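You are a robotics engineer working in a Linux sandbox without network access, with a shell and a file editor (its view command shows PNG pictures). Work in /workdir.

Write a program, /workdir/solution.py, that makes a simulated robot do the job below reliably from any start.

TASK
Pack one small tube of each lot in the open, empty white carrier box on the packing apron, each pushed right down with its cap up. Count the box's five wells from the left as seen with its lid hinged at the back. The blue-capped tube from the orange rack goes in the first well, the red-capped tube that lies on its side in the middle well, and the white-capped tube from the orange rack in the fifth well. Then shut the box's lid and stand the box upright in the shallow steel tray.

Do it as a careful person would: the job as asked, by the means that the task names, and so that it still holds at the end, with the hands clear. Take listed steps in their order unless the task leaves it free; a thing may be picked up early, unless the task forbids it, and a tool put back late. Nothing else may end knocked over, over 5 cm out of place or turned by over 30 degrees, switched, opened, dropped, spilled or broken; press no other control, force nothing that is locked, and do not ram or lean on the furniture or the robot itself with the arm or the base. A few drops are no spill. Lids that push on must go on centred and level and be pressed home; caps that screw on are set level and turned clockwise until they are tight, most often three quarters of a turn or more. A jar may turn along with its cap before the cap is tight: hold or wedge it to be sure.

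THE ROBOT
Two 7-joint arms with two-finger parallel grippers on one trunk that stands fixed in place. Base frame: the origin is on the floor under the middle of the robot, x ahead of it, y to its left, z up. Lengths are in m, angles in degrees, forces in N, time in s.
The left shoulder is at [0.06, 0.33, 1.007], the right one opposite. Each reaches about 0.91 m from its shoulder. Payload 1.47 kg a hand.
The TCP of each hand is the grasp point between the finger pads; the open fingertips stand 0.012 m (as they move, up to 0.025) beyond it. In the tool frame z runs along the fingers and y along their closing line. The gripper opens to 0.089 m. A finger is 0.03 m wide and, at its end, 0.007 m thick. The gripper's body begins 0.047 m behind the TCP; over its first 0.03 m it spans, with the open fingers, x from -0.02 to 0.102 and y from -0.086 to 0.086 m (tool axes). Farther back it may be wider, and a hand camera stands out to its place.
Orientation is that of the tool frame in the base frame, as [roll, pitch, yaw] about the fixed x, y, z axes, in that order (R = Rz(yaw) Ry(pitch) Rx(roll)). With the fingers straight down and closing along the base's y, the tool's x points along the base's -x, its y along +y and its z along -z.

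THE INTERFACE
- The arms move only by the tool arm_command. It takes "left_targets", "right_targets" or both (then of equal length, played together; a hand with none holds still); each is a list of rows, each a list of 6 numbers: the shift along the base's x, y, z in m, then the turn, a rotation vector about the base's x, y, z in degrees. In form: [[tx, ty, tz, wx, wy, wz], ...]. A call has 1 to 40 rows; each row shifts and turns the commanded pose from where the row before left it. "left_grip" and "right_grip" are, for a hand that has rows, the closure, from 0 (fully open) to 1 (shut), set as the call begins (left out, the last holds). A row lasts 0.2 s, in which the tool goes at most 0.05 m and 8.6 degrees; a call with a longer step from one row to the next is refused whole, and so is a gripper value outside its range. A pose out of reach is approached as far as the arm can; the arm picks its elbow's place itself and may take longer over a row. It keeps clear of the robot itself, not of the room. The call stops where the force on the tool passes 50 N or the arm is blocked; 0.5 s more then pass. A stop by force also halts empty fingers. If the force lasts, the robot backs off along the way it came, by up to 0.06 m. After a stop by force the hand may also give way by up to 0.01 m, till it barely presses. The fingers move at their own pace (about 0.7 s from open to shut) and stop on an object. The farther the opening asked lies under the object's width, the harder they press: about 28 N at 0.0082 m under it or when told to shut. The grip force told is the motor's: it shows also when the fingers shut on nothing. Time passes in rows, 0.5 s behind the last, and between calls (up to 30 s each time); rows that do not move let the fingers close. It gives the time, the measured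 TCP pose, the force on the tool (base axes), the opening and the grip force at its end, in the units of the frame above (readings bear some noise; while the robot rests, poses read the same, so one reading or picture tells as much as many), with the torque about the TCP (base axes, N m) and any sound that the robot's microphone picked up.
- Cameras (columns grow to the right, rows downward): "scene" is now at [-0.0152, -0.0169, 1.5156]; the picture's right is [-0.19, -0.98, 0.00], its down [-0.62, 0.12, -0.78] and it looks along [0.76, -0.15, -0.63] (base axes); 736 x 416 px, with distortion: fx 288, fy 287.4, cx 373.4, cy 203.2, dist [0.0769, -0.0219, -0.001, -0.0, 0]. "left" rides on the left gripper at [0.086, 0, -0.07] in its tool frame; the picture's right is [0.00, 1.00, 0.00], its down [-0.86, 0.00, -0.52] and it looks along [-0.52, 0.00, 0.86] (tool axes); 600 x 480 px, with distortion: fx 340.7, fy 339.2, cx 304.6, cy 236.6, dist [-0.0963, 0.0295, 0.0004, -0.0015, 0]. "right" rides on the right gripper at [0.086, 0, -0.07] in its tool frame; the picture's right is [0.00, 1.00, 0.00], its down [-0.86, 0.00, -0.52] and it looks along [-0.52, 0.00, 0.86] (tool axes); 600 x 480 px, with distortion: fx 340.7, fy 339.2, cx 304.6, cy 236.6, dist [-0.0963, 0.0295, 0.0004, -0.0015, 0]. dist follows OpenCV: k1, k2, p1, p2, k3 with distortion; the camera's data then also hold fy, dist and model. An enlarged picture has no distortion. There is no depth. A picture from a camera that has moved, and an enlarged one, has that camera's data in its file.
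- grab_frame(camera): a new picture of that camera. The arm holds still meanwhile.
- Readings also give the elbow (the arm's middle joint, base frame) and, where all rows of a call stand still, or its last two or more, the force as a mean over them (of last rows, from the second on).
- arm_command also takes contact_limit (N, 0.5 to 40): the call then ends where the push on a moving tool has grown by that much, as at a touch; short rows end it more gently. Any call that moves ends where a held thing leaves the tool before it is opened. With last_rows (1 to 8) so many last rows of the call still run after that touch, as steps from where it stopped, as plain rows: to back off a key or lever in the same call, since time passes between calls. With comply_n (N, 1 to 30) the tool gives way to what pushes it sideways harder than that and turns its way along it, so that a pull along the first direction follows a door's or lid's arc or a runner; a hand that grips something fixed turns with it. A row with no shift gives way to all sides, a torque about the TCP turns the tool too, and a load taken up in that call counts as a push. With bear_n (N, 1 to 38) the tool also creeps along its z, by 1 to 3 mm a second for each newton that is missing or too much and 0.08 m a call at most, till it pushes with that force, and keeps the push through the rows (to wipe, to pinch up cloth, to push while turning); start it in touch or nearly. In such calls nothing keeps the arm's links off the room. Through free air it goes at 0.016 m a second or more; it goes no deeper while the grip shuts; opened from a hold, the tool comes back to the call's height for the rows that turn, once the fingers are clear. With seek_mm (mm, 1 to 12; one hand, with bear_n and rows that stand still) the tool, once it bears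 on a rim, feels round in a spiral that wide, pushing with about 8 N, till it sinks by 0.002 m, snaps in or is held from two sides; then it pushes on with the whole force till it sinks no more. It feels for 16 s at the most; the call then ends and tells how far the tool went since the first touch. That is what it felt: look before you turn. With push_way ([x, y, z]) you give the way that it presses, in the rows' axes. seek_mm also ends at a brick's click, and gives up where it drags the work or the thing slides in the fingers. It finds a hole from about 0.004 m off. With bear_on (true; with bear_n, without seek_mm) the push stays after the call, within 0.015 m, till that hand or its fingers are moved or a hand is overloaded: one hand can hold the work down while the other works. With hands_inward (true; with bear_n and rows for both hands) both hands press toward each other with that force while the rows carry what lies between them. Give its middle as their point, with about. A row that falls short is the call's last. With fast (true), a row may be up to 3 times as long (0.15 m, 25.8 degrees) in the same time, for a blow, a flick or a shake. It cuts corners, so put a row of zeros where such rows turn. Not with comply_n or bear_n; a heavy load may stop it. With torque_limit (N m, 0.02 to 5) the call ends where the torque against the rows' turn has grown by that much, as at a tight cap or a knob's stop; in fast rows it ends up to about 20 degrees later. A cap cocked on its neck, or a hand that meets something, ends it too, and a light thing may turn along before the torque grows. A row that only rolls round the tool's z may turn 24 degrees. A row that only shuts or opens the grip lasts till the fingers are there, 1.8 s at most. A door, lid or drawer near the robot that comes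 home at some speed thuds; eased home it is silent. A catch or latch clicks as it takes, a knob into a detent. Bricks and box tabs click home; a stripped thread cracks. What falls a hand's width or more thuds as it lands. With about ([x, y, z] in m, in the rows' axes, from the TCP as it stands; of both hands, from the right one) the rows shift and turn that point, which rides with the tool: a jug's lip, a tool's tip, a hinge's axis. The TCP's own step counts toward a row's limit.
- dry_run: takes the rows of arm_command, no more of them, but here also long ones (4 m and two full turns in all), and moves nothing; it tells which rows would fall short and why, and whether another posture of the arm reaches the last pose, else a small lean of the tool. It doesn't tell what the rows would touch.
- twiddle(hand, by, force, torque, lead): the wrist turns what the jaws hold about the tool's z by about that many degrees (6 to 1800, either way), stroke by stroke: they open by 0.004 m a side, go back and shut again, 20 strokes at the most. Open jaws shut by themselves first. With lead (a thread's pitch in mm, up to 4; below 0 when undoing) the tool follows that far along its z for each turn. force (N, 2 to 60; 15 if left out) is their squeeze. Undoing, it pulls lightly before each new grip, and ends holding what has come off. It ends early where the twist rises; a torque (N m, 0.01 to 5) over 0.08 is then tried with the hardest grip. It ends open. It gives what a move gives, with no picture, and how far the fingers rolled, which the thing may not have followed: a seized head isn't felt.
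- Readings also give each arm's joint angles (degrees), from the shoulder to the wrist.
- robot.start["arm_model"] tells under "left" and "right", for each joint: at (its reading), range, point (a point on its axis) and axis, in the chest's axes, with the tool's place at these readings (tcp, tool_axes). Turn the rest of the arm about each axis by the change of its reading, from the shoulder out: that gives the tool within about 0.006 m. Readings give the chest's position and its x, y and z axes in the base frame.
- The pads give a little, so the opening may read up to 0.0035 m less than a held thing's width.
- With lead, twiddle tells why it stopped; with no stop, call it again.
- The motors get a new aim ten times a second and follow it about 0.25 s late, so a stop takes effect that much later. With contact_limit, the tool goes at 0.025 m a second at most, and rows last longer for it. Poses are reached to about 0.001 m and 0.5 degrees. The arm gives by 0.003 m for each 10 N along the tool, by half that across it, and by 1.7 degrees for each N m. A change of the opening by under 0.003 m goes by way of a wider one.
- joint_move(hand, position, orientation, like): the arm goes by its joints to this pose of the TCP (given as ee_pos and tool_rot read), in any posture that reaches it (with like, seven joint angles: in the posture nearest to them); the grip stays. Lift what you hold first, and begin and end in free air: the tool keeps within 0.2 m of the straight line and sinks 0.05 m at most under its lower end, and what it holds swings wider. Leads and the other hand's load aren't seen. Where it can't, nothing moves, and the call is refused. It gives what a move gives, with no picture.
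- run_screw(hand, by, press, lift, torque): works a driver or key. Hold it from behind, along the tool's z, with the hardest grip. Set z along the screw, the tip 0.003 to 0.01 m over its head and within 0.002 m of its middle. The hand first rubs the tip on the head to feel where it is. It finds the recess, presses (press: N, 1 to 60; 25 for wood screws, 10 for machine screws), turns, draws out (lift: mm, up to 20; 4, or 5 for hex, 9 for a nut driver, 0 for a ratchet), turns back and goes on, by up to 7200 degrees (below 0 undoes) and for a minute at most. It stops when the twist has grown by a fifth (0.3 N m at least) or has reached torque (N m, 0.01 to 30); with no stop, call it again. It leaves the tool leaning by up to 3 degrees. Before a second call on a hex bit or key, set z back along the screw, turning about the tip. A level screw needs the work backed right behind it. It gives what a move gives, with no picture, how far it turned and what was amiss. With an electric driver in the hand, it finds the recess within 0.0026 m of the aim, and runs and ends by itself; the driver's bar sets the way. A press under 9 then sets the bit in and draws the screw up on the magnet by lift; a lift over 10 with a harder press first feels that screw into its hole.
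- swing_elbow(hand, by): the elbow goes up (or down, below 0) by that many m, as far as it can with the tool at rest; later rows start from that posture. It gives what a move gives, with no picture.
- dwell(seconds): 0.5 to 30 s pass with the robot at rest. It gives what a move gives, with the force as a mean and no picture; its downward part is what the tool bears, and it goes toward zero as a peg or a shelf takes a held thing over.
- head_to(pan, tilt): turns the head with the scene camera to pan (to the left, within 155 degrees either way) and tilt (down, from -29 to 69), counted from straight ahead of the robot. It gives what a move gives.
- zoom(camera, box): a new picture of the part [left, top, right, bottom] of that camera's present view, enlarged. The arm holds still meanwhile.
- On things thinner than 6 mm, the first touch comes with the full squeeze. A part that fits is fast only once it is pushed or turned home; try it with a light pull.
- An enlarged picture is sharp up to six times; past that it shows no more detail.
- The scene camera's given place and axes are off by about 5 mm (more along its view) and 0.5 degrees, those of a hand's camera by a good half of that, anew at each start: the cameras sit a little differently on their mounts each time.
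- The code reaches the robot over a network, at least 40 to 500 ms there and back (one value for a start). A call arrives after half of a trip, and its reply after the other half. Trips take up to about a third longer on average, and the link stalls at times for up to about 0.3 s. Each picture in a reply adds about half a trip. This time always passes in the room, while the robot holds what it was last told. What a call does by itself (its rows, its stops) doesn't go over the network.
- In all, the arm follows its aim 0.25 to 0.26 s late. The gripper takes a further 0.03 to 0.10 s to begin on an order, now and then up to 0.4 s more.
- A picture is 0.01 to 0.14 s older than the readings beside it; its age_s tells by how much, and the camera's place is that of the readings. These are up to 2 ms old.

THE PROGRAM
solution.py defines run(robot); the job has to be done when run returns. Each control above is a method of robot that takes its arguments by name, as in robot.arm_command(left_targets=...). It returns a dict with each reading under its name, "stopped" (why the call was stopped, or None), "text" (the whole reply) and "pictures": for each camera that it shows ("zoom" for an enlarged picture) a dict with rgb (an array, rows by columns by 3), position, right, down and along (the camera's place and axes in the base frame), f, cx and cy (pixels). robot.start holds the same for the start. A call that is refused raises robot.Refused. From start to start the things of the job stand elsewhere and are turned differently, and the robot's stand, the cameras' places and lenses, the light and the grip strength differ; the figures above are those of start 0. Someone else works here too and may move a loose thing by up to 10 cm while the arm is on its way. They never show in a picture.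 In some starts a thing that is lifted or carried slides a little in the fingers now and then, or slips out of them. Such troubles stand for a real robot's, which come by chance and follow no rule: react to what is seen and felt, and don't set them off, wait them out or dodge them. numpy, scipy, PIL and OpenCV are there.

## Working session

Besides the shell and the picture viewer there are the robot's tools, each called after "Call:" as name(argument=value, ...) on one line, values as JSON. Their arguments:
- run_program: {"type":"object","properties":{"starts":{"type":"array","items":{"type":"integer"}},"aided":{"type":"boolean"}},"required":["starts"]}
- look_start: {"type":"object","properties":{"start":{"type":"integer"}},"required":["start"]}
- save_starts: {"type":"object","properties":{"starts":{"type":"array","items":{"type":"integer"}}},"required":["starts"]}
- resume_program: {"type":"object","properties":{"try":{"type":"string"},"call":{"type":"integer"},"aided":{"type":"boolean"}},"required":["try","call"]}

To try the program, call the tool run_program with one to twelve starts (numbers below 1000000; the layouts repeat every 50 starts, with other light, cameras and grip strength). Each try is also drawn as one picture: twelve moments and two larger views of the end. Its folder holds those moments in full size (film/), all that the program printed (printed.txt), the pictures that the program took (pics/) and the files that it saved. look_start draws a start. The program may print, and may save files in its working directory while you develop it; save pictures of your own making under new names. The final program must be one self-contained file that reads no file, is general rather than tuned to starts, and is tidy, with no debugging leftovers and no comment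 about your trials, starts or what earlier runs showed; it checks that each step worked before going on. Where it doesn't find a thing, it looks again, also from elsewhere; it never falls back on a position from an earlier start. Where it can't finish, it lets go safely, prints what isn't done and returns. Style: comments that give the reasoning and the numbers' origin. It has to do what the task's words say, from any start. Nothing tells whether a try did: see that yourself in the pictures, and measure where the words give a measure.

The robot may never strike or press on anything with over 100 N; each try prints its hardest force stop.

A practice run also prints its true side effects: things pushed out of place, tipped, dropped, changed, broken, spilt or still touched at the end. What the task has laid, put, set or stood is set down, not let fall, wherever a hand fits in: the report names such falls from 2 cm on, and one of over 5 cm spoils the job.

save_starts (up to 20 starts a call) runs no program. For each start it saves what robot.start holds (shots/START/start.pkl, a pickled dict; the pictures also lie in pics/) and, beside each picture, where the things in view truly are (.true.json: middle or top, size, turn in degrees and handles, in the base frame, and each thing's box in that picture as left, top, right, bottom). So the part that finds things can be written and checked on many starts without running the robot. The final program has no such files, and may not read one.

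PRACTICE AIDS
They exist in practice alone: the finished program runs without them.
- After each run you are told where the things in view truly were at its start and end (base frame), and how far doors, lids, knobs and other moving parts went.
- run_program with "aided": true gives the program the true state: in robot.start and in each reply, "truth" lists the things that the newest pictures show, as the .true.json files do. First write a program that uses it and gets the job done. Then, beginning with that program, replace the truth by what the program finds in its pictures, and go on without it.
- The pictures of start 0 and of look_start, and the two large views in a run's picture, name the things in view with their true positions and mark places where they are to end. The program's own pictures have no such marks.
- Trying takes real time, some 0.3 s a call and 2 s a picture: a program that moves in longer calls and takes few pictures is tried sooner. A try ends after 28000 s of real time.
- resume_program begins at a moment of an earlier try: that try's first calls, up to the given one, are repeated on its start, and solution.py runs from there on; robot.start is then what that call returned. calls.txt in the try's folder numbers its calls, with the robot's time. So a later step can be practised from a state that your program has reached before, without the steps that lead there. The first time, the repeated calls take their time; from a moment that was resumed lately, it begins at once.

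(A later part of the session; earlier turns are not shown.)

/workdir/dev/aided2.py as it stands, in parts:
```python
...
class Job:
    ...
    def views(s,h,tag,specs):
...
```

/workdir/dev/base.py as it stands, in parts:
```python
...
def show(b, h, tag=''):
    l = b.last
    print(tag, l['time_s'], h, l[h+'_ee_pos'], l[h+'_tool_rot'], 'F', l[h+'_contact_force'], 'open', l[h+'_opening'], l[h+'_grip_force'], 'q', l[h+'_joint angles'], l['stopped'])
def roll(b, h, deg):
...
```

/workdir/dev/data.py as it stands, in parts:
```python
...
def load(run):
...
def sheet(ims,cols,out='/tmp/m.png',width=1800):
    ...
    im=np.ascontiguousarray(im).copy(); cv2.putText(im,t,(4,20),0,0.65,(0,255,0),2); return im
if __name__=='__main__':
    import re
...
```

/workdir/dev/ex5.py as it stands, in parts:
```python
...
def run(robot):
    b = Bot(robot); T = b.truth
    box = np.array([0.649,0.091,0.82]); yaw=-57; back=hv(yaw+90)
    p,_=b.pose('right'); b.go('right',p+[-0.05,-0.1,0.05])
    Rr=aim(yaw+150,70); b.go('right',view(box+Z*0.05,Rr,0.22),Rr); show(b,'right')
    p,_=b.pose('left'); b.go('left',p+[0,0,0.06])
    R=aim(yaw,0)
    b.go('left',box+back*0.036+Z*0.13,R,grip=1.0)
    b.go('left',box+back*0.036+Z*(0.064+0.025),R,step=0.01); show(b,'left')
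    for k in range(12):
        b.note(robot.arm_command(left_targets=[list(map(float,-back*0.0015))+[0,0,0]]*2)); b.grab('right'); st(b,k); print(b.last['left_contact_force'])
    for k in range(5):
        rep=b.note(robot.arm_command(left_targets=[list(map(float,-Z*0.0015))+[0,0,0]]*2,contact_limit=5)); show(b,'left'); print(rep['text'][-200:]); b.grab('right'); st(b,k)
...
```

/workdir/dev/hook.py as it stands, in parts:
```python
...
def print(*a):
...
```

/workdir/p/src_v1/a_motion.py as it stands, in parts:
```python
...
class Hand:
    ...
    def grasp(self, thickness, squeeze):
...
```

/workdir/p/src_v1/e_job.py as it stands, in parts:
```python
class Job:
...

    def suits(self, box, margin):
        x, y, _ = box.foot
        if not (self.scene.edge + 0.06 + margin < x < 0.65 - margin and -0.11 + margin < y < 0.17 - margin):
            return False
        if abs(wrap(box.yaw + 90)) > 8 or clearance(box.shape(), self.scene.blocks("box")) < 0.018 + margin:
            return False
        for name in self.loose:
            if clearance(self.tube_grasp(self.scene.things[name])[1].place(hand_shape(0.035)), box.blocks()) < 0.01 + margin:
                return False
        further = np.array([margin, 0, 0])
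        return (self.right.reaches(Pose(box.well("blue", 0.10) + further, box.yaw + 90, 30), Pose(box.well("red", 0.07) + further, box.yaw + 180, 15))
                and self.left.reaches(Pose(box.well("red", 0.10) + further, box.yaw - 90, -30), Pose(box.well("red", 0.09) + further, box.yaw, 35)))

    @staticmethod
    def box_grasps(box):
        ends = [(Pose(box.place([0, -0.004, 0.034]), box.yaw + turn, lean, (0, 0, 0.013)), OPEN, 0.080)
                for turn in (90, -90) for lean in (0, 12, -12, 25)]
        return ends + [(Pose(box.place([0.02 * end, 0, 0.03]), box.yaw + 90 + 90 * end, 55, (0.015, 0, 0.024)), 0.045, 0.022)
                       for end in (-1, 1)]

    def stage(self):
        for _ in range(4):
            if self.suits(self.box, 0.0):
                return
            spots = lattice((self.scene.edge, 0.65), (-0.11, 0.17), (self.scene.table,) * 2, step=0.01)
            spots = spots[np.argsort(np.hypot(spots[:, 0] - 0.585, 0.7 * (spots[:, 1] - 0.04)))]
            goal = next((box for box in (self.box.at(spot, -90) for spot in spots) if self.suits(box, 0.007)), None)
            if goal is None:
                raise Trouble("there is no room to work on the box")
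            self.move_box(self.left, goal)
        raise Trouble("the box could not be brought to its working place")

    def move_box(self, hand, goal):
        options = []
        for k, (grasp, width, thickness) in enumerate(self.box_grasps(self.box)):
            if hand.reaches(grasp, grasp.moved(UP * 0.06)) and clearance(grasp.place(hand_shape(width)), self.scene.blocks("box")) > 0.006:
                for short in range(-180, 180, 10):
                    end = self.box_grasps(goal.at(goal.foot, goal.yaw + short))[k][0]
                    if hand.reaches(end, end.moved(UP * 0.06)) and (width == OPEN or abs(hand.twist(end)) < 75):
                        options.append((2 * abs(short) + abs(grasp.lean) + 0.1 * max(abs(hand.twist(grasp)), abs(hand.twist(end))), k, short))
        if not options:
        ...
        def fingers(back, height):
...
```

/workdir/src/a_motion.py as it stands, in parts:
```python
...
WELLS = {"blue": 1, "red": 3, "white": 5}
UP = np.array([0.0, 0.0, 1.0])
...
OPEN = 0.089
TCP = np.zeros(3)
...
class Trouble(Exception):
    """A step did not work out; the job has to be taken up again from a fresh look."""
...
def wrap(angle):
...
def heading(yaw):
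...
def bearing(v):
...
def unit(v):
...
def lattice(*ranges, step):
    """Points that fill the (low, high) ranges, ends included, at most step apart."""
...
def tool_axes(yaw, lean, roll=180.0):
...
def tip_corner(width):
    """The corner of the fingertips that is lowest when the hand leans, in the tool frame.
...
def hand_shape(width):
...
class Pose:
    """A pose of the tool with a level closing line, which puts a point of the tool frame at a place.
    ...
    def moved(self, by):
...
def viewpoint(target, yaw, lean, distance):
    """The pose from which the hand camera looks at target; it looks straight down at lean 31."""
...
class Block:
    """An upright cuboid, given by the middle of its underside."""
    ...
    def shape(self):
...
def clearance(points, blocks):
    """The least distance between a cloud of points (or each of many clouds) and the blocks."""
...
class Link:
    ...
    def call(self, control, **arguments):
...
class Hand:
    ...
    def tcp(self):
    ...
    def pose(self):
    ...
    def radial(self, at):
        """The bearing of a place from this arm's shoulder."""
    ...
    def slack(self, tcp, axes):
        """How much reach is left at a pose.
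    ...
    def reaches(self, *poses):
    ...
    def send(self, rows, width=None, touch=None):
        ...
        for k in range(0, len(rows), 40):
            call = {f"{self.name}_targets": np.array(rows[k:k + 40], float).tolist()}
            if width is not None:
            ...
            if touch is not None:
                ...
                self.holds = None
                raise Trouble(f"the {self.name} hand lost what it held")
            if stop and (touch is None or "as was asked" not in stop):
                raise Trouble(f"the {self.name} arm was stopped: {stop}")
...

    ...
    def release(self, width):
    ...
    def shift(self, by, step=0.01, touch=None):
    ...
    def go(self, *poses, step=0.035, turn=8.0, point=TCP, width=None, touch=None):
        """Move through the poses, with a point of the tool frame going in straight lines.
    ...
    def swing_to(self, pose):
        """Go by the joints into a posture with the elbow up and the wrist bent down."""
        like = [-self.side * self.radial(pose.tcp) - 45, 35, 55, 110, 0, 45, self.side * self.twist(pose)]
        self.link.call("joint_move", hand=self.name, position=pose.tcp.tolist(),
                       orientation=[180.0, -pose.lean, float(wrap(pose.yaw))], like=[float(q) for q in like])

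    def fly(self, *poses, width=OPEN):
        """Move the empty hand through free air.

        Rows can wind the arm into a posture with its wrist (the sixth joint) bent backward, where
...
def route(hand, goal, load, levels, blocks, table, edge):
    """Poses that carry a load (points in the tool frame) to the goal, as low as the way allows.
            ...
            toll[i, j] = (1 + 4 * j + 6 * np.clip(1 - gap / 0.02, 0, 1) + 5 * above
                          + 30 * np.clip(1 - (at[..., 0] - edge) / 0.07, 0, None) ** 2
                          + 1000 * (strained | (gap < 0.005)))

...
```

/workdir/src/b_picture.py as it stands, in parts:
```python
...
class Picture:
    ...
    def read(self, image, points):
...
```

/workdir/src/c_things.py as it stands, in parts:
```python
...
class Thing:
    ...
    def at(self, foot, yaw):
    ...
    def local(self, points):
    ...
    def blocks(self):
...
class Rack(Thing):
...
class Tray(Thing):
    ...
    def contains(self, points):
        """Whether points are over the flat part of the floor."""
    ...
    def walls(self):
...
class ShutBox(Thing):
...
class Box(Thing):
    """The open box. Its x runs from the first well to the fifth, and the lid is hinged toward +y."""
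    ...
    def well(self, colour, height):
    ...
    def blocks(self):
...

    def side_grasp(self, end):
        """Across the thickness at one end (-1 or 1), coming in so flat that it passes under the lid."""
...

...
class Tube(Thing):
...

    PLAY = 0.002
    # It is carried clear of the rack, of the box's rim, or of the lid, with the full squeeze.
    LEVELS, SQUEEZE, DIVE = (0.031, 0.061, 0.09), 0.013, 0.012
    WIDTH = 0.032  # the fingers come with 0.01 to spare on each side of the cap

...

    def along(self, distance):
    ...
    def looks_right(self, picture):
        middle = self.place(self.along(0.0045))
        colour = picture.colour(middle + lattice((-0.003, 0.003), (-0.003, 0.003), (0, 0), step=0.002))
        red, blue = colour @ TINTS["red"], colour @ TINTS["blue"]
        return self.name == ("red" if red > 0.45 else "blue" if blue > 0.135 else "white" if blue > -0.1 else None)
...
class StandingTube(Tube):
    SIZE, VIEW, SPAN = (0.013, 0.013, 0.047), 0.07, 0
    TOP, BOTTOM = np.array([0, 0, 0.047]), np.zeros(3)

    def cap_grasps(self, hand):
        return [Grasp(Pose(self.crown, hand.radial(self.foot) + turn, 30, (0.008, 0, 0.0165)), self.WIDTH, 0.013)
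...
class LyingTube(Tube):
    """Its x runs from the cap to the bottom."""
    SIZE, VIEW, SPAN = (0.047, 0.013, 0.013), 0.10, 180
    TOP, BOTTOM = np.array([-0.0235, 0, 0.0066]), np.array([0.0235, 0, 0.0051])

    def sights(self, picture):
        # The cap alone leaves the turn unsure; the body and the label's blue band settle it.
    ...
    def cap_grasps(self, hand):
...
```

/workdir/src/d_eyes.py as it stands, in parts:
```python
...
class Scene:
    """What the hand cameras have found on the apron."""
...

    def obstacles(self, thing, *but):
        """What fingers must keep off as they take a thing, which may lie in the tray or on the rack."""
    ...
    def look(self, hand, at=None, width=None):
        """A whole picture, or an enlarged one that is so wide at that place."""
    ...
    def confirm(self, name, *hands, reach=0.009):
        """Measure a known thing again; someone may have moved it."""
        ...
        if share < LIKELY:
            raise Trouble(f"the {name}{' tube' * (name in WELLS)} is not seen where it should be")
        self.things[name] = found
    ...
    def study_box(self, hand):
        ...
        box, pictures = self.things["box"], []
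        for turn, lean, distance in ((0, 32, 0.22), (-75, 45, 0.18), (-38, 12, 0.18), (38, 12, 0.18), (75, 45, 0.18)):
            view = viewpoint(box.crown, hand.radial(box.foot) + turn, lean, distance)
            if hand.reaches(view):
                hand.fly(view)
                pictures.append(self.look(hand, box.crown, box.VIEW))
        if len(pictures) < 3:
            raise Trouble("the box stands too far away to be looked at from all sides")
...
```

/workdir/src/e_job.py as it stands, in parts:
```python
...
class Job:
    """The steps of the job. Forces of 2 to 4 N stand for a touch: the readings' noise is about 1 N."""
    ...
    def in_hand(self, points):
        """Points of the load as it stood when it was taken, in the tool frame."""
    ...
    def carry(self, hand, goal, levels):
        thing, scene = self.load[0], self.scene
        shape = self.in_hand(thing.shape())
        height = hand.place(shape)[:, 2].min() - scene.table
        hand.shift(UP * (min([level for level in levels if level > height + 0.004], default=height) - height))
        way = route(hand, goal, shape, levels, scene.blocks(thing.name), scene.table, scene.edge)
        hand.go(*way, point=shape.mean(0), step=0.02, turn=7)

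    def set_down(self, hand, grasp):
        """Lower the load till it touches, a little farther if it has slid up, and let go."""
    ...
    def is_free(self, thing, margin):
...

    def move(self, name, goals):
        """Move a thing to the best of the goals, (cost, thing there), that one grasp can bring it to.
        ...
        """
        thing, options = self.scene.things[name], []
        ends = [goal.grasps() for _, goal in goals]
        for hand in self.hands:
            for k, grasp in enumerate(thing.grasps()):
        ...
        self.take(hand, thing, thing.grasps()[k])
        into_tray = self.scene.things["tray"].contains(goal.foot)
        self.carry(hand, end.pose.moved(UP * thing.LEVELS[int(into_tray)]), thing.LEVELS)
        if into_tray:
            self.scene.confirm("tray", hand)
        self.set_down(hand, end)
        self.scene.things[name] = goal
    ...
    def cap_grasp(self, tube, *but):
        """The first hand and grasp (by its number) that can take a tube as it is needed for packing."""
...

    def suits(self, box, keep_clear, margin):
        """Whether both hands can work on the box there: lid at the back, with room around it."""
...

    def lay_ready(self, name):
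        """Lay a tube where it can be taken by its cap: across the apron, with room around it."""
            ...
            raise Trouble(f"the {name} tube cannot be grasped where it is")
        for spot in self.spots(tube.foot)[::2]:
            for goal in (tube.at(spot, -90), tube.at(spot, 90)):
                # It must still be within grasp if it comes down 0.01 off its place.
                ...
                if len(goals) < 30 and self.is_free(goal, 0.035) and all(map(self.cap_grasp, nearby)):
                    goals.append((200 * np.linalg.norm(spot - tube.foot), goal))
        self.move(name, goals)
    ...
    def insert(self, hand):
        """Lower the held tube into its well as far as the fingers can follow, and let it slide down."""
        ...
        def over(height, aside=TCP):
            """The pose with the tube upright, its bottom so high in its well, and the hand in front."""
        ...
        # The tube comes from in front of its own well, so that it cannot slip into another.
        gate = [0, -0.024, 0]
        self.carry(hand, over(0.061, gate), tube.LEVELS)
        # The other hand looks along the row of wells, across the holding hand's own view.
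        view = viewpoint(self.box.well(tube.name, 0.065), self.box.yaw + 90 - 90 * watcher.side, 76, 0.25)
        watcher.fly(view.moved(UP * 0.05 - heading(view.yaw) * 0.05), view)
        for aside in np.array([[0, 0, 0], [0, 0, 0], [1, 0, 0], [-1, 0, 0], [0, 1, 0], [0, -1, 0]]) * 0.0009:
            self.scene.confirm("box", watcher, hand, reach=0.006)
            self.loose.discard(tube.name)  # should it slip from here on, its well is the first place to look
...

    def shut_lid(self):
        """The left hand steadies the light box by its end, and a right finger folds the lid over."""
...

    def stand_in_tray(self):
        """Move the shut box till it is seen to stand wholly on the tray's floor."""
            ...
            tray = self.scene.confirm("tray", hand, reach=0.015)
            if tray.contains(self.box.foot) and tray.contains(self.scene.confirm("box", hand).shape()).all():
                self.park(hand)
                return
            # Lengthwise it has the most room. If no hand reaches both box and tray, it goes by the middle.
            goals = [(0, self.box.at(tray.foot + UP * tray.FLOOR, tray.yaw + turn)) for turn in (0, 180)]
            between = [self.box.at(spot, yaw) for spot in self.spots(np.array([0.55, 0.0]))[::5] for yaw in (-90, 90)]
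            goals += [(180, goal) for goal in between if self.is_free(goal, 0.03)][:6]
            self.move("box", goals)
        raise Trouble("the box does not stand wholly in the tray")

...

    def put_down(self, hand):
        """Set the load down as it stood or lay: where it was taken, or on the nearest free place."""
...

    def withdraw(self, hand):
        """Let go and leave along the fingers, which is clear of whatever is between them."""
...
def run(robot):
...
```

Call:
resume_program(try="015_start19", call=80, aided=true)

```text
start 19: the program ran to its end; ended at 120 s after 7 calls; force stops 0; side effects: none; picture: runs/016_start19/film.png
truly, at the start (base frame, m): small tube middle [0.707, -0.236, 0.846], turned -90.0 degrees; first well of the carrier box in dial pocket 4 top [0.623, 0.126, 0.822], turned -115.0 degrees; racked small tube middle [0.707, -0.158, 0.846], turned -90.0 degrees; last well of the carrier box in dial pocket 4 top [0.598, 0.072, 0.822], turned -115.0 degrees; red-capped old-lot tube middle [0.603, -0.047, 0.826], turned 0.0 degrees; middle well of the carrier box in dial pocket 4 top [0.61, 0.099, 0.822], turned -115.0 degrees; box lid middle [0.625, 0.092, 0.883], turned to 120.0 degrees (shut 0.0, open 115.0); carrier box middle [0.61, 0.099, 0.845], turned -115.0 degrees; steel tray middle [0.499, -0.358, 0.828], turned 27.0 degrees; print button middle [0.713, -0.615, 0.9], slid to -0.0 (shut 0.0, open 0.004)
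truly, at the end (base frame, m): small tube middle [0.444, 0.032, 0.826], turned 16.0 degrees; first well of the carrier box in dial pocket 4 top [0.514, 0.1, 0.822], turned -89.0 degrees; last well of the carrier box in dial pocket 4 top [0.515, 0.04, 0.822], turned -89.0 degrees; red-capped old-lot tube middle [0.603, -0.047, 0.826], turned 0.0 degrees; middle well of the carrier box in dial pocket 4 top [0.515, 0.07, 0.822], turned -89.0 degrees; box lid middle [0.532, 0.071, 0.883], turned to 120.0 degrees (shut 0.0, open 115.0); carrier box middle [0.515, 0.07, 0.845], turned -89.0 degrees; steel tray middle [0.499, -0.358, 0.828], turned 27.0 degrees; top drawer middle [0.542, 0.09, 0.655], slid to 0.0 (shut 0.0, open 0.34); check button middle [0.746, 0.348, 0.895], slid to -0.0 (shut 0.0, open 0.004); index button middle [0.746, 0.413, 0.895], slid to -0.0 (shut 0.0, open 0.004); reset button middle [0.746, 0.477, 0.895], slid to -0.0 (shut 0.0, open 0.004); emergency stop button middle [0.75, 0.541, 0.916], slid to 0.0 (shut 0.0, open 0.007); feeder switch middle [0.836, 0.413, 0.901], turned to 0.0 degrees (shut 0.0, open 90.0); hood light switch middle [0.836, 0.477, 0.901], turned to 90.0 degrees (shut 0.0, open 90.0); main switch middle [0.836, 0.541, 0.9], turned to 90.0 degrees (shut 0.0, open 90.0)
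truly, parts that move: box lid turns from 0 (shut) to 115 (open) degrees: 120 at the start, 120 to 120 on the way, 120 at the end; print button slides from 0 (shut) to 4 (open) mm: -0 at the start, -0 to -0 on the way, -0 at the end; index button slides from 0 (shut) to 4 (open) mm: -0 at the start, -0 to -0 on the way, -0 at the end; top drawer slides from 0 (shut) to 340 (open) mm: 0 at the start, 0 to 0 on the way, 0 at the end; check scale tare button slides from 0 (shut) to 2 (open) mm: -0 at the start, -0 to -0 on the way, -0 at the end; printer lid turns from 0 (shut) to 105 (open) degrees: -0 at the start, -0 to -0 on the way, -0 at the end; feeder switch turns from 0 (shut) to 90 (open) degrees: 0 at the start, 0 to 0 on the way, 0 at the end; reset button slides from 0 (shut) to 4 (open) mm: -0 at the start, -0 to -0 on the way, -0 at the end
time_s: 118.7
left_ee_pos: [0.4998, 0.3798, 1.0499]
left_tool_rot: [179.8, -35.1, 0.1]
left_contact_force: [0.1, -0.6, 0.7]
left_torque: [0.0, -0.05, -0.01]
left_opening: 0.0887
left_grip_force: 0.1
l
[0.4769, 0.105, 0.9274] [180.0, -30.3, 0.1] [0.4998, 0.3798, 1.0499] [179.8, -35.1, 0.1] 0.0001 0.0887
118.7 small [0.445, 0.032, 0.826] 11.0 88
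118.7 red-c [0.603, -0.047, 0.826] 0.0 88
None small [0.444, 0.032, 0.826] 16.0 88
None red-c [0.603, -0.047, 0.826] 0.0 88
None small [0.444, 0.032, 0.826] 16.0 88
None red-c [0.603, -0.047, 0.826] 0.0 88
None small [0.444, 0.032, 0.826] 16.0 88
None red-c [0.603, -0.047, 0.826] 0.0 88
None small [0.444, 0.032, 0.826] 16.0 88
None red-c [0.603, -0.047, 0.826] 0.0 88
None small [0.444, 0.032, 0.826] 16.0 88
None red-c [0.603, -0.047, 0.826] 0.0 88
None small [0.444, 0.032, 0.826] 16.0 88
None red-c [0.603, -0.047, 0.826] 0.0 88
None small [0.444, 0.032, 0.826] 16.0 88
None red-c [0.603, -0.047, 0.826] 0.0 88
```

```bash
cd /workdir && python3 - <<'E'
import sys; sys.path.insert(0,'dev')
from data import *
import glob
fs=['runs/015_start19/film/04_126s.png']+sorted(glob.glob('runs/016_start19/film/*'))[-1:]+sorted(glob.glob('runs/016_start19/pics/*.png'))[:4]
print(fs)
sheet([cv2.imread(f)[...,::-1] for f in fs],3)
E
ls runs/015_start19/pics | grep -v json | sed -n 20,40p | tr '\n' ' '
```

```text
['runs/015_start19/film/04_126s.png', 'runs/016_start19/film/11_120s.png', 'runs/016_start19/pics/099_right.png', 'runs/016_start19/pics/100_left.png', 'runs/016_start19/pics/101_right.png', 'runs/016_start19/pics/102_left.png']
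039_zoom.png 043_zoom.png 058_zoom.png 064_zoom.png 068_zoom.png 071_zoom.png 075_zoom.png 078_zoom.png 085_zoom.png 088_zoom.png 110_left.png 111_right.png 112_zoom.png 113_zoom.png 114_zoom.png 115_zoom.png 116_zoom.png 117_zoom.png 119_zoom.png 120_zoom.png 121_zoom.png 
```

View /tmp/m.png

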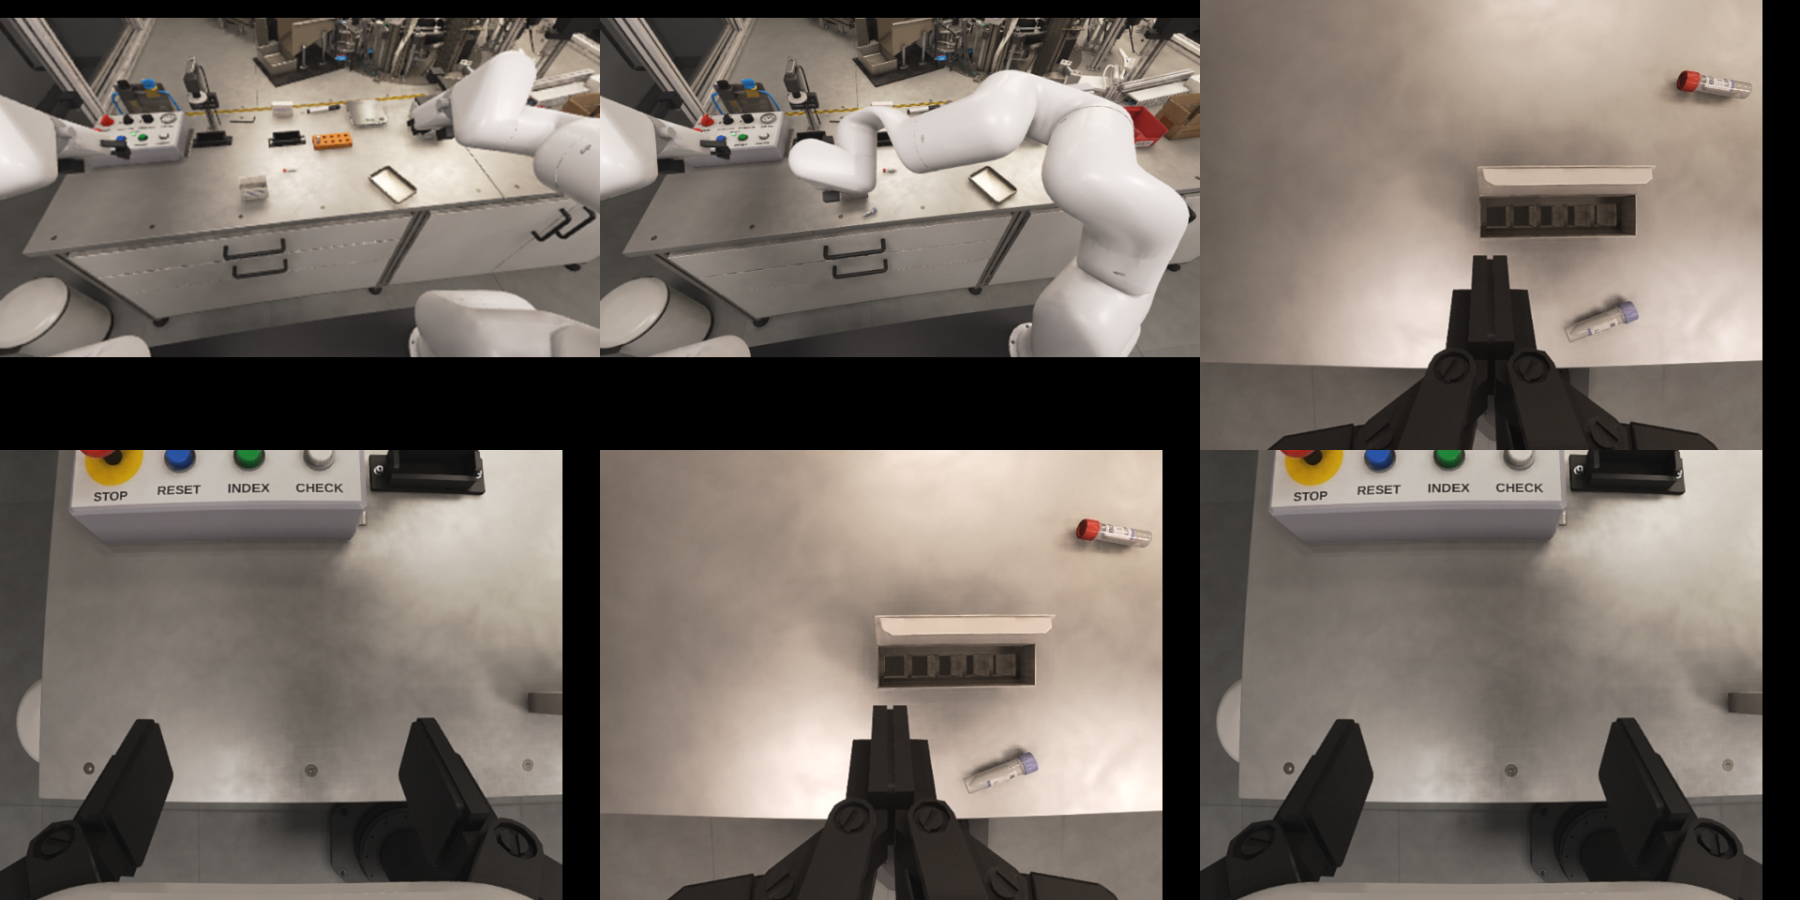

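```bash
cd /workdir && python3 - <<'E'
def sub(f,a,b):
    s=open(f).read(); assert s.count(a)==1,(f,s.count(a),a); open(f,'w').write(s.replace(a,b))
A,C,D,E='src/a_motion.py','src/c_things.py','src/d_eyes.py','src/e_job.py'
sub(A,'''        self.link.call("joint_move", hand=self.name, position=pose.tcp.tolist(),
                       orientation=[180.0, -pose.lean, float(wrap(pose.yaw))], like=[float(q) for q in like])
''','''        try:
            self.link.call("joint_move", hand=self.name, position=pose.tcp.tolist(),
                           orientation=[180.0, -pose.lean, float(wrap(pose.yaw))], like=[float(q) for q in like])
        except Trouble:
            self.go(pose)  # where it finds no way by the joints, the straight one may still do
''')
sub(A,"+ 30 * np.clip(1 - (at[..., 0] - edge) / 0.07, 0, None) ** 2","+ 20 * np.clip(1 - (at[..., 0] - edge) / 0.14, 0, None) ** 2")
sub(C,'''    # It is carried clear of the rack, of the box's rim, or of the lid, with the full squeeze.
    LEVELS, SQUEEZE, DIVE = (0.031, 0.061, 0.09), 0.013, 0.012''','''    # It is carried clear of the table, the rack, the box's rim or the lid, with the full squeeze.
    LEVELS, SQUEEZE, DIVE = (0.012, 0.031, 0.061, 0.09), 0.013, 0.012''')
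sub(C,'''        middle = self.place(self.along(0.0045))
        colour = picture.colour(middle + lattice((-0.003, 0.003), (-0.003, 0.003), (0, 0), step=0.002))
''','''        colour = picture.colour(self.place(self.CAP + lattice((-0.003, 0.003), (-0.003, 0.003), (0, 0), step=0.002)))
''')
sub(C,"    TOP, BOTTOM = np.array([0, 0, 0.047]), np.zeros(3)\n","    TOP, BOTTOM = np.array([0, 0, 0.047]), np.zeros(3)\n    CAP = np.array([0, 0, 0.0425])  # where the cap's colour is read\n")
sub(C,"np.array([0.0235, 0, 0.0051])\n","np.array([0.0235, 0, 0.0051])\n    CAP = np.array([-0.0195, 0, 0.012])\n")
sub(C,'''    def side_grasp(self, end):''','''    def views(self, hand):
        """Poses for looking at it from straight above and from four sides."""
        return [viewpoint(self.crown, hand.radial(self.foot) + turn, lean, distance) for turn, lean, distance
                in ((0, 32, 0.22), (-75, 45, 0.18), (-38, 12, 0.18), (38, 12, 0.18), (75, 45, 0.18))]

    def side_grasp(self, end):''')
sub(D,'''        for turn, lean, distance in ((0, 32, 0.22), (-75, 45, 0.18), (-38, 12, 0.18), (38, 12, 0.18), (75, 45, 0.18)):
            view = viewpoint(box.crown, hand.radial(box.foot) + turn, lean, distance)
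            if hand.reaches(view):
                hand.fly(view)
                pictures.append(self.look(hand, box.crown, box.VIEW))
''','''        for view in filter(hand.reaches, box.views(hand)):
            hand.fly(view)
            pictures.append(self.look(hand, box.crown, box.VIEW))
''')
sub(D,'''    def obstacles(self, thing, *but):''','''    def fixtures(self):
        """The strip behind the apron, where the machine's low nests stand in line with the rack."""
        return Block(np.array([self.edge + 0.38, 0, self.table]), 0, (0.2, 2.0, 0.024))

    def obstacles(self, thing, *but):''')
sub(E,'''        shape = self.in_hand(thing.shape())
        height = hand.place(shape)[:, 2].min() - scene.table
        hand.shift(UP * (min([level for level in levels if level > height + 0.004], default=height) - height))
        way = route(hand, goal, shape, levels, scene.blocks(thing.name), scene.table, scene.edge)
''','''        shape, blocks = self.in_hand(thing.shape()), scene.blocks(thing.name) + [scene.fixtures()]
        # First straight up, to the lowest level at which the load is clear of everything.
        for level in levels:
            lift = UP * (scene.table + level - hand.place(shape)[:, 2].min())
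            if lift[2] > 0.004 and clearance(hand.place(shape) + lift, blocks) > 0.005:
                break
        hand.shift(lift)
        way = route(hand, goal, shape, levels, blocks, scene.table, scene.edge)
''')
s=open(E).read()
a=s.index("    def suits(self, box, keep_clear, margin):"); b=s.index("    def lay_ready(self, name):")
s=s[:a]+'''    def suits(self, box, margin):
        """Whether both hands can work on the box there: lid at the back, with room around it."""
        if abs(wrap(box.yaw + 90)) > 8 or not self.is_free(box, 0.018 + margin):
            return False
        # The farthest reaches are those over the end wells: from the front with a tube, and from
        # the side to press it. The right hand also has to look at the box from all round.
        box = box.at(box.foot + [margin, 0, 0], box.yaw)
        return self.right.reaches(*box.views(self.right)) and all(
            hand.reaches(Pose(box.well(name, 0.13), box.yaw + 90 - turn * hand.side, 33))
            for hand in self.hands for name in ("blue", "white") for turn in (0, 90))

    def working_place(self):
        """The box as it should stand; as it does, unless there is a clearly better place.

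        A tube that slips can skitter some 0.1, so the best place is 0.17 from the table's edge,
        which is as far from the machine's fixtures, and in the middle of both reaches. The box
        must leave room to take each loose tube from above. If it is in the way of the grasp by
        the cap, that tube has to be laid elsewhere first, which is worth 0.04.
        """
        above, by_cap = [], []
        for tube in (self.scene.things[name] for name in self.loose):
            way = self.cap_grasp(tube, "box")
            if way:
                (by_cap if isinstance(tube, LyingTube) else above).append(tube.cap_grasps(way[0])[way[1]])
            if isinstance(tube, LyingTube):
                above.append(tube.grasps()[0])
        above, by_cap = (np.reshape([grasp.pose.place(hand_shape(grasp.width)) for grasp in grasps], (-1, 3))
                         for grasps in (above, by_cap))

        def distance(foot):
            return np.abs(foot[..., 0] - self.scene.edge - 0.17) + 0.1 * np.abs(foot[..., 1])

        def cost(box, margin):
            if clearance(above, box.blocks()) < 0.006 + margin or not self.suits(box, margin):
                return np.inf
            return distance(box.foot) + 0.04 * (clearance(by_cap, box.blocks()) < 0.008 + margin)

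        best, least = self.box, cost(self.box, 0.0) - 0.025
        spots = self.spots(self.box.foot)
        for spot in spots[np.argsort(distance(spots))]:
            if distance(spot) < least:
                # The margin allows for the box's sliding in the fingers.
                there = cost(self.box.at(spot, -90), 0.007)
                if there < least:
                    best, least = self.box.at(spot, -90), there
        if least == np.inf:
            raise Trouble("there is no room to work on the box")
        return best

    def half_way(self):
        """A free place near both shoulders, where the box can be taken anew in any direction."""
        spots = self.spots(np.array([0.55, 0.04]))
        return spots[np.argmax(clearance(spots[:, None], self.scene.blocks("box")) > 0.065)]

    def stage(self):
        """Bring the box to its working place, in two goes if one grasp cannot turn it that far."""
        for _ in range(4):
            place = self.working_place()
            if place is self.box:
                return
            spot = self.half_way()
            self.move("box", [(0, place)] + [(90 + abs(short), place.at(spot, place.yaw + short))
                                            for short in range(-180, 180, 15)])
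        raise Trouble("the box could not be brought to its working place")

'''+s[b:]
open(E,'w').write(s)
sub(E,'''        thing, options = self.scene.things[name], []
''','''        thing, options = self.scene.things[name], []
        goals = [(cost, goal) for cost, goal in goals if self.in_tray(goal) or self.is_free(goal, 0.008)]
''')
sub(E,'''        into_tray = self.scene.things["tray"].contains(goal.foot)
        self.carry(hand, end.pose.moved(UP * thing.LEVELS[int(into_tray)]), thing.LEVELS)
        if into_tray:
            self.scene.confirm("tray", hand)
''','''        self.carry(hand, end.pose.moved(UP * thing.LEVELS[1 if self.in_tray(goal) else 0]), thing.LEVELS)
        if self.in_tray(goal):
            self.scene.confirm("tray", hand)
''')
sub(E,'''    def move(self, name, goals):''','''    def in_tray(self, thing):
        return self.scene.things["tray"].contains(thing.shape()).all()

    def move(self, name, goals):''')
sub(E,'''            if tray.contains(self.box.foot) and tray.contains(self.scene.confirm("box", hand).shape()).all():''','''            if self.in_tray(self.box) and self.in_tray(self.scene.confirm("box", hand)):''')
sub(E,'''            between = [self.box.at(spot, yaw) for spot in self.spots(np.array([0.55, 0.0]))[::5] for yaw in (-90, 90)]
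            goals += [(180, goal) for goal in between if self.is_free(goal, 0.03)][:6]
            self.move("box", goals)
''','''            self.move("box", goals + [(90, self.box.at(self.half_way(), yaw)) for yaw in (-90, 90)])
''')
sub(E,"If no hand reaches both box and tray, it goes by the middle.","If no hand reaches both box and tray, it takes two goes.")
sub(E,'''        gate = [0, -0.024, 0]
        self.carry(hand, over(0.061, gate), tube.LEVELS)
''','''        gate = [0, -0.032, 0]
        self.carry(hand, over(tube.LEVELS[0], gate), tube.LEVELS)
''')
sub(E,'''heading(view.yaw) * 0.05), view)
''','''heading(view.yaw) * 0.05), view)
        hand.go(over(0.061, gate), step=0.012, point=bottom)
''')
sub(E,'''                    goals.append((200 * np.linalg.norm(spot - tube.foot), goal))''','''                    goals.append((200 * np.linalg.norm(spot - tube.foot), goal))''')
sub(E,'''        for spot in self.spots(tube.foot)[::2]:
''','''        near = np.array([self.scene.edge + 0.16, tube.foot[1]])
        for spot in self.spots(near)[::2]:
''')
sub(E,"goals.append((200 * np.linalg.norm(spot - tube.foot), goal))","goals.append((200 * np.linalg.norm(spot[:2] - near), goal))")
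E
cat > dev/mock.py <<'E'
"""Kinematic mock-up: the real Job with a fake robot and truth for eyes."""
import sys,glob,json,random,time,collections
for _f in sorted(glob.glob('/workdir/src/[a-e]_*.py')): exec(compile(open(_f).read(),_f,'exec'))
np.set_printoptions(precision=3,suppress=True,linewidth=200)
W={}; EV=[]; S={}
def print(*a): EV.append(' '.join(map(str,a)))
def callers():
    fr=sys._getframe(); n=[]
    while fr: n.append(fr.f_code.co_name); fr=fr.f_back
    return n
def step_name():
    n=callers(); return '/'.join([x for x in n[::-1] if x in('survey','study','stage','lay_ready','pick','insert','press','shut_lid','stand_in_tray','put_down','withdraw','move','take','carry','set_down','park','fly')])
class Fake:
    class Refused(Exception): pass
    def __init__(s):
        s.h={n:[np.array([0.38,0.2*k,1.13]),tool_axes(0,20),OPEN] for n,k in(('left',1),('right',-1))}; s.held={}; s.t=0
        s.start=dict(s.reply(),pictures=dict(left=0,right=0))
    def reply(s,stop=None):
        r=dict(stopped=stop)
        for n,(p,R,w) in s.h.items():
            e=Rotation.from_matrix(R).as_euler('xyz',degrees=True)
            r.update({n+'_ee_pos':p.tolist(),n+'_tool_rot':e.tolist(),n+'_opening':w,n+'_joint angles':[1]*7})
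        return r
    def joint_move(s,hand,position,orientation,like):
        s.h[hand][:2]=np.array(position),Rotation.from_euler('xyz',orientation,degrees=True).as_matrix(); s.t+=3; return s.reply()
    def land(s,n):
        name,kind,pts=s.held.pop(n); p,R,_=s.h[n]; a,b=p+pts@R.T
        if issubclass(kind,Tube):
            box=W['box']; l=box.local(b)
            if abs(l[0])<0.04 and abs(l[1])<0.01: assert np.linalg.norm(b[:2]-box.well(name,0)[:2])<0.002; S['in'].add(name); return
            up=unit(a-b)[2]>0.9
            t=StandingTube(np.r_[b[:2],0.82],0,name) if up else LyingTube(np.r_[(a+b)[:2]/2,0.82],bearing(b-a),name)
        else: t=type(W.get('was',kind(TCP,0,'')))(np.r_[a[:2]+S['rng'].normal(0,0.0015,2),0.82],bearing(b-a),name)
        if W['tray'].contains(t.foot): t=t.at(t.foot+UP*0.004,t.yaw)
        W[name]=t
    def arm_command(s,contact_limit=None,**k):
        n='left' if 'left_targets' in k else 'right'; h=s.h[n]; H=getattr(S['job'],n); c=callers(); s.t+=0.7
        if n+'_grip' in k:
            w=OPEN*(1-k[n+'_grip'])
            if 'grip' in c:
                fr=sys._getframe()
                while fr.f_code.co_name!='take': fr=fr.f_back
                t=fr.f_locals['thing']; w=fr.f_locals['grasp'].thickness
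                if 'shut_lid' not in c:
                    t=W.pop(t.name); s.held[n]=t.name,type(t),((t.ends if isinstance(t,Tube) else t.place([[0,0,0],[0.04,0,0]]))-h[0])@h[1]
                    S['takes'].append(t.name[0]+n[0].upper())
            elif n in s.held: s.land(n)
            h[2]=w
        for i,row in enumerate(k[n+'_targets']):
            row=np.array(row); s.t+=0.2
            assert np.linalg.norm(row[:3])<=0.05 and np.linalg.norm(row[3:])<=8.6,row
            p,R=h[0]+row[:3],Rotation.from_rotvec(row[3:],degrees=True).as_matrix()@h[1]
            pts=p+hand_shape(round(h[2],3))@R.T
            low=(p+tip_corner(h[2])@R.T)[2]; floor=0.82
            if contact_limit and row[2]<0:
                if 'take' in c and 'shift' in c:
                    fr=sys._getframe()
                    while fr.f_code.co_name!='take': fr=fr.f_back
                    if low<fr.f_locals['thing'].foot[2]: return s.reply('as was asked')
                if n in s.held and('set_down' in c or 'lower' in c) and (p+s.held[n][2]@R.T)[:,2].min()<0.819+0.004*W['tray'].contains(p)+0.005*(s.held[n][1] is LyingTube and 'set_down' in c): return s.reply('as was asked')
                if 'shut_lid' in c and 'take' not in c and low<0.8725: W['box']=ShutBox(W['box'].foot,W['box'].yaw,'box'); return s.reply('as was asked')
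            h[0],h[1]=p,R
            if H.slack(p,R)<0: S['warn']['reach '+step_name()]+=1
            if abs(wrap(Rotation.from_matrix(R).as_euler('xyz',degrees=True)[2]-H.radial(p)))>170: S['warn']['twist '+step_name()]+=1
            if pts[:,2].min()<0.818: S['warn']['table '+step_name()]+=1
            if ((pts[:,0]>S['edge']+0.29)&(pts[:,2]<0.82+0.1)&((pts[:,1]>W['rack'].foot[1]+0.42)|(pts[:,1]<W['rack'].foot[1]-0.28))).any() or ((pts[:,0]>S['edge']+0.37)&(pts[:,2]<0.82+0.17)&(pts[:,1]>W['rack'].foot[1]+0.3)).any(): S['warn']['machine '+step_name()]+=1
            for name,t in W.items():
                own=name=='box' and any(x in c for x in('press','shut_lid','withdraw')) or any(x in c for x in('take','set_down')) and name not in('tray','rack') and np.linalg.norm(t.foot[:2]-p[:2])<0.055 and (name==S['job'].load[0].name if 'set_down' in c else True) or name=='box' and 'insert' in c and 'carry' not in c and 'fly' not in c
                if not own and clearance(pts,t.walls() if name=='tray' else t.blocks())<0.001 and not(name=='rack' and 'take' in c): S['warn'][f'hit {name} '+step_name()]+=1
            o=s.h['left' if n=='right' else 'right']; q=o[0]+hand_shape(0.089)[::7]@o[1].T
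            if np.linalg.norm(pts[::7,None]-q,axis=-1).min()<0.015: S['warn']['hands '+step_name()]+=1
            if n in s.held and issubclass(s.held[n][1],Tube) and 'insert' in c:
                b=(p+s.held[n][2]@R.T)[1]; S['near']=min(S['near'],b[0]-S['edge'])
                if S['drop']==s.held[n][0] and S['rng'].random()<0.04 and 'carry' in c or S['drop']==s.held[n][0] and b[2]>0.87 and 'carry' not in c:
                    name=s.held.pop(n)[0]; S['drop']=None; h[2]=0.0
                    while True:
                        t=(LyingTube if S['rng'].random()<0.85 else StandingTube)(np.r_[b[:2]+S['rng'].normal(0,0.035,2),0.82],S['rng'].uniform(-180,180),name)
                        if t.foot[0]>S['edge']+0.02 and t.foot[0]<S['edge']+0.27 and clearance(t.shape(),[b for m,x in W.items() for b in(x.walls() if m=='tray' else x.blocks())])>0.0005: break
                    if W['tray'].contains(t.foot): t=t.at(t.foot+UP*0.004,t.yaw)
                    W[name]=t; EV.append(f'DROP {type(t).__name__} {name} d={t.foot[0]-S["edge"]:.3f} y={t.foot[1]:.3f} z={t.foot[2]:.3f} yaw {t.yaw:.0f} rack gap {clearance(t.shape(),W["rack"].blocks()):.3f} tray gap {clearance(t.shape(),W["tray"].walls()):.3f} box gap {clearance(t.shape(),W["box"].blocks()):.3f}')
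                    return s.reply('the held thing left the tool')
        return s.reply()
def survey(s,boxes,tubes):
    s.edge=S['edge']; s.things={n:t for n,t in W.items() if n not in WELLS or n in tubes}
    for hand in s.hands: hand.release(OPEN); hand.swing_to(Pose([0.53,-0.06+0.19*hand.side,1.1],0,40))
def recognise(s,hands,thing,reach,span):
    if 'press' in callers() and thing.name in WELLS: return thing,float(thing.name in S['in'])
    if S['move']==thing.name and S['rng'].random()<0.3:
        S['move']=None; t0=W[thing.name]
        for _ in range(100):
            t=t0.at(t0.foot+heading(S['rng'].uniform(0,360))*S['rng'].uniform(0.04,0.1),t0.yaw)
            if S['edge']+0.05<t.foot[0] and t.shape()[:,0].max()<S['edge']+0.28 and clearance(t.shape(),[b for m,x in W.items() if m!=t.name for b in x.blocks()])>0.01: W[t.name]=t; EV.append(f'MOVED {t.name} d={t.foot[0]-S["edge"]:.3f} {t.foot}'); break
    t=W[thing.name]; return t,float(np.linalg.norm(t.foot[:2]-thing.foot[:2])<reach*1.3)
def study(s,hand):
    v=list(filter(hand.reaches,s.things['box'].views(hand)))
    for x in v: hand.fly(x)
    if len(v)<3: raise Trouble('too far to study')
    if len(v)<5: S['warn'][f'views {len(v)}']+=1
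    hand.calibrated=True
Scene.survey,Scene.recognise,Scene.study_box=survey,recognise,study
Job.sight_bottom=lambda s,h,b:b
_i=Job.__init__
def _init(s,r): _i(s,r); S['job']=s
Job.__init__=_init
_ins=Job.insert
def _insert(s,h): S['places'].append(f'{s.box.foot[0]-S["edge"]:.2f},{s.box.foot[1]:.2f}'); _ins(s,h)
Job.insert=_insert
def layout(k):
    T={}
    for f in glob.glob(f'/workdir/shots/{k}/pics/*.true.json')+glob.glob(f'/workdir/shots/{k}/*.true.json'):
        d=json.load(open(f)); d=d if isinstance(d,list) else d.get('things',d)
        for t in d:
            c=t.get('centre',t.get('top'))
            if not(t['name']=='carrier box' and c[0]>0.8): T[t['name']]=t
    r=np.r_[T['red-capped old-lot tube']['centre'][:2],0.82]
    return r,[(np.r_[T[n]['centre'][:2],0.82]-r,T[n]['yaw']) for n in('carrier box','steel tray')]
LAY=[layout(k) for k in range(20)]
def trial(seed,drop=False,move=False):
    rng=np.random.default_rng(seed); W.clear(); EV.clear()
    if seed<20: r,(b,t)=LAY[seed]
    else:
        r=np.array([rng.choice([0.603,0.653,0.703]),rng.choice([-0.047,0.003,0.053]),0.82]); b=LAY[rng.integers(20)][1][0]; t=LAY[rng.integers(20)][1][1]
        b=(b[0],rng.uniform(-180,180)); t=(t[0],t[1]+rng.uniform(-20,20))
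    S.update(edge=r[0]-0.193,rng=rng,warn=collections.Counter(),takes=[],places=[],near=1,drop=rng.choice(list(WELLS)) if drop else None,move=rng.choice(['box','tray','red']) if move else None); S['in']=set()
    W.update(red=LyingTube(r,-96,'red'),box=Box(r+b[0],b[1],'box'),tray=Tray(r+t[0],t[1],'tray'),rack=Rack(r+[0.117,-0.163,0],-90,'rack'),blue=StandingTube(r+[0.104,-0.189,0.003],0,'blue'),white=StandingTube(r+[0.104,-0.111,0.003],0,'white'))
    if clearance(W['box'].shape(),W['red'].blocks()+W['tray'].blocks())<0.01: return
    R=Fake(); t0=time.time(); run(R); ok=EV[-1].startswith('Done')
    ev=[e for i,e in enumerate(EV[:-1]) if e not in EV[:i] and 'lost what' not in e and 'not seen where' not in e]
    if not ok or S['warn'] or '-v' in sys.argv: sys.stdout.write(f"{seed} {'ok' if ok else 'FAIL'} e={S['edge']:.2f} {' '.join(S['takes'])} | {' '.join(dict.fromkeys(S['places']))} near {S['near']:.2f} {dict(S['warn']) or ''} {ev or ''} cpu {time.time()-t0:.0f}\n"); sys.stdout.flush()
    return ok
if __name__=='__main__':
    r=[trial(k,'-d' in sys.argv,'-m' in sys.argv) for k in range(int(sys.argv[1]),int(sys.argv[2]))]
    sys.stdout.write(f'{r.count(True)} ok, {r.count(False)} failed\n')
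E
export OMP_NUM_THREADS=1; (python3 dev/mock.py 0 10 -v > /tmp/a.txt 2>&1 & python3 dev/mock.py 10 20 -v > /tmp/b.txt 2>&1; wait); cut -c1-260 /tmp/a.txt /tmp/b.txt
```

```text
0 ok e=0.51 bL bL bR rL bR wR bR | 0.15,-0.11 0.17,0.00 near 0.10  ['Trouble: the lid was not felt to come home'] cpu 7
1 ok e=0.46 bL bR rL wR bR | 0.16,-0.16 near 0.11 {'hit box stage/move/fly': 3} ['Trouble: the lid was not felt to come home'] cpu 4
2 ok e=0.51 bL bR rL bR wR bR | 0.12,-0.16 0.17,-0.00 near 0.08 {'hit box stage/move/fly': 1} ['Trouble: the lid was not felt to come home'] cpu 8
3 ok e=0.51 bL bR rL bR wR bR | 0.11,-0.03 0.17,-0.00 near 0.08  ['Trouble: the lid was not felt to come home'] cpu 6
4 ok e=0.51 bL bR rL bL wR bL | 0.10,0.05 0.17,0.00 near 0.06  ['Trouble: the lid was not felt to come home'] cpu 7
5 ok e=0.46 bL bR rR rR wR bL | 0.17,0.05 near 0.13  ['Trouble: the lid was not felt to come home'] cpu 8
6 ok e=0.46 bL bR rL wR bR | 0.17,-0.16 near 0.11  ['Trouble: the lid was not felt to come home'] cpu 5
7 ok e=0.51 bL bL bR rL bR wR bR | 0.15,-0.11 0.17,-0.00 near 0.10  ['Trouble: the lid was not felt to come home'] cpu 6
8 ok e=0.46 bL bR rR rR wR bR | 0.17,0.05 near 0.11  ['Trouble: the lid was not felt to come home'] cpu 6
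9 ok e=0.46 bL bR rL wR bR | 0.16,-0.16 near 0.11  ['Trouble: the lid was not felt to come home'] cpu 4
10 ok, 0 failed
10 ok e=0.46 bL bR rL wR bR | 0.16,-0.16 near 0.11  ['Trouble: the lid was not felt to come home'] cpu 4
11 ok e=0.46 bL bR rR rR wR bR | 0.17,0.05 near 0.12  ['Trouble: the lid was not felt to come home'] cpu 6
12 ok e=0.46 bL bL bR rL wR bR | 0.16,-0.16 near 0.11  ['Trouble: the lid was not felt to come home'] cpu 5
13 ok e=0.46 bL bR rL wR bR | 0.18,-0.11 near 0.13  ['Trouble: the lid was not felt to come home'] cpu 4
14 ok e=0.46 bL bR rR rR wR bR | 0.17,0.05 near 0.12  ['Trouble: the lid was not felt to come home'] cpu 6
15 ok e=0.46 bL bR rR rR wR bR | 0.17,0.05 near 0.11  ['Trouble: the lid was not felt to come home'] cpu 7
16 ok e=0.41 bL bR rL wR bR | 0.17,-0.16 near 0.11  ['Trouble: the lid was not felt to come home'] cpu 3
17 ok e=0.46 bL bR rL bR wR bR | 0.12,-0.21 0.17,0.02 near 0.08 {'hit box stage/move/fly': 1} ['Trouble: the lid was not felt to come home'] cpu 8
18 ok e=0.46 bL bR rL rR wR bR | 0.17,0.10 near 0.12  ['Trouble: the lid was not felt to come home'] cpu 6
19 ok e=0.41 bL bR rL wR bR | 0.17,-0.21 near 0.11  ['Trouble: the lid was not felt to come home'] cpu 4
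10 ok, 0 failed
```

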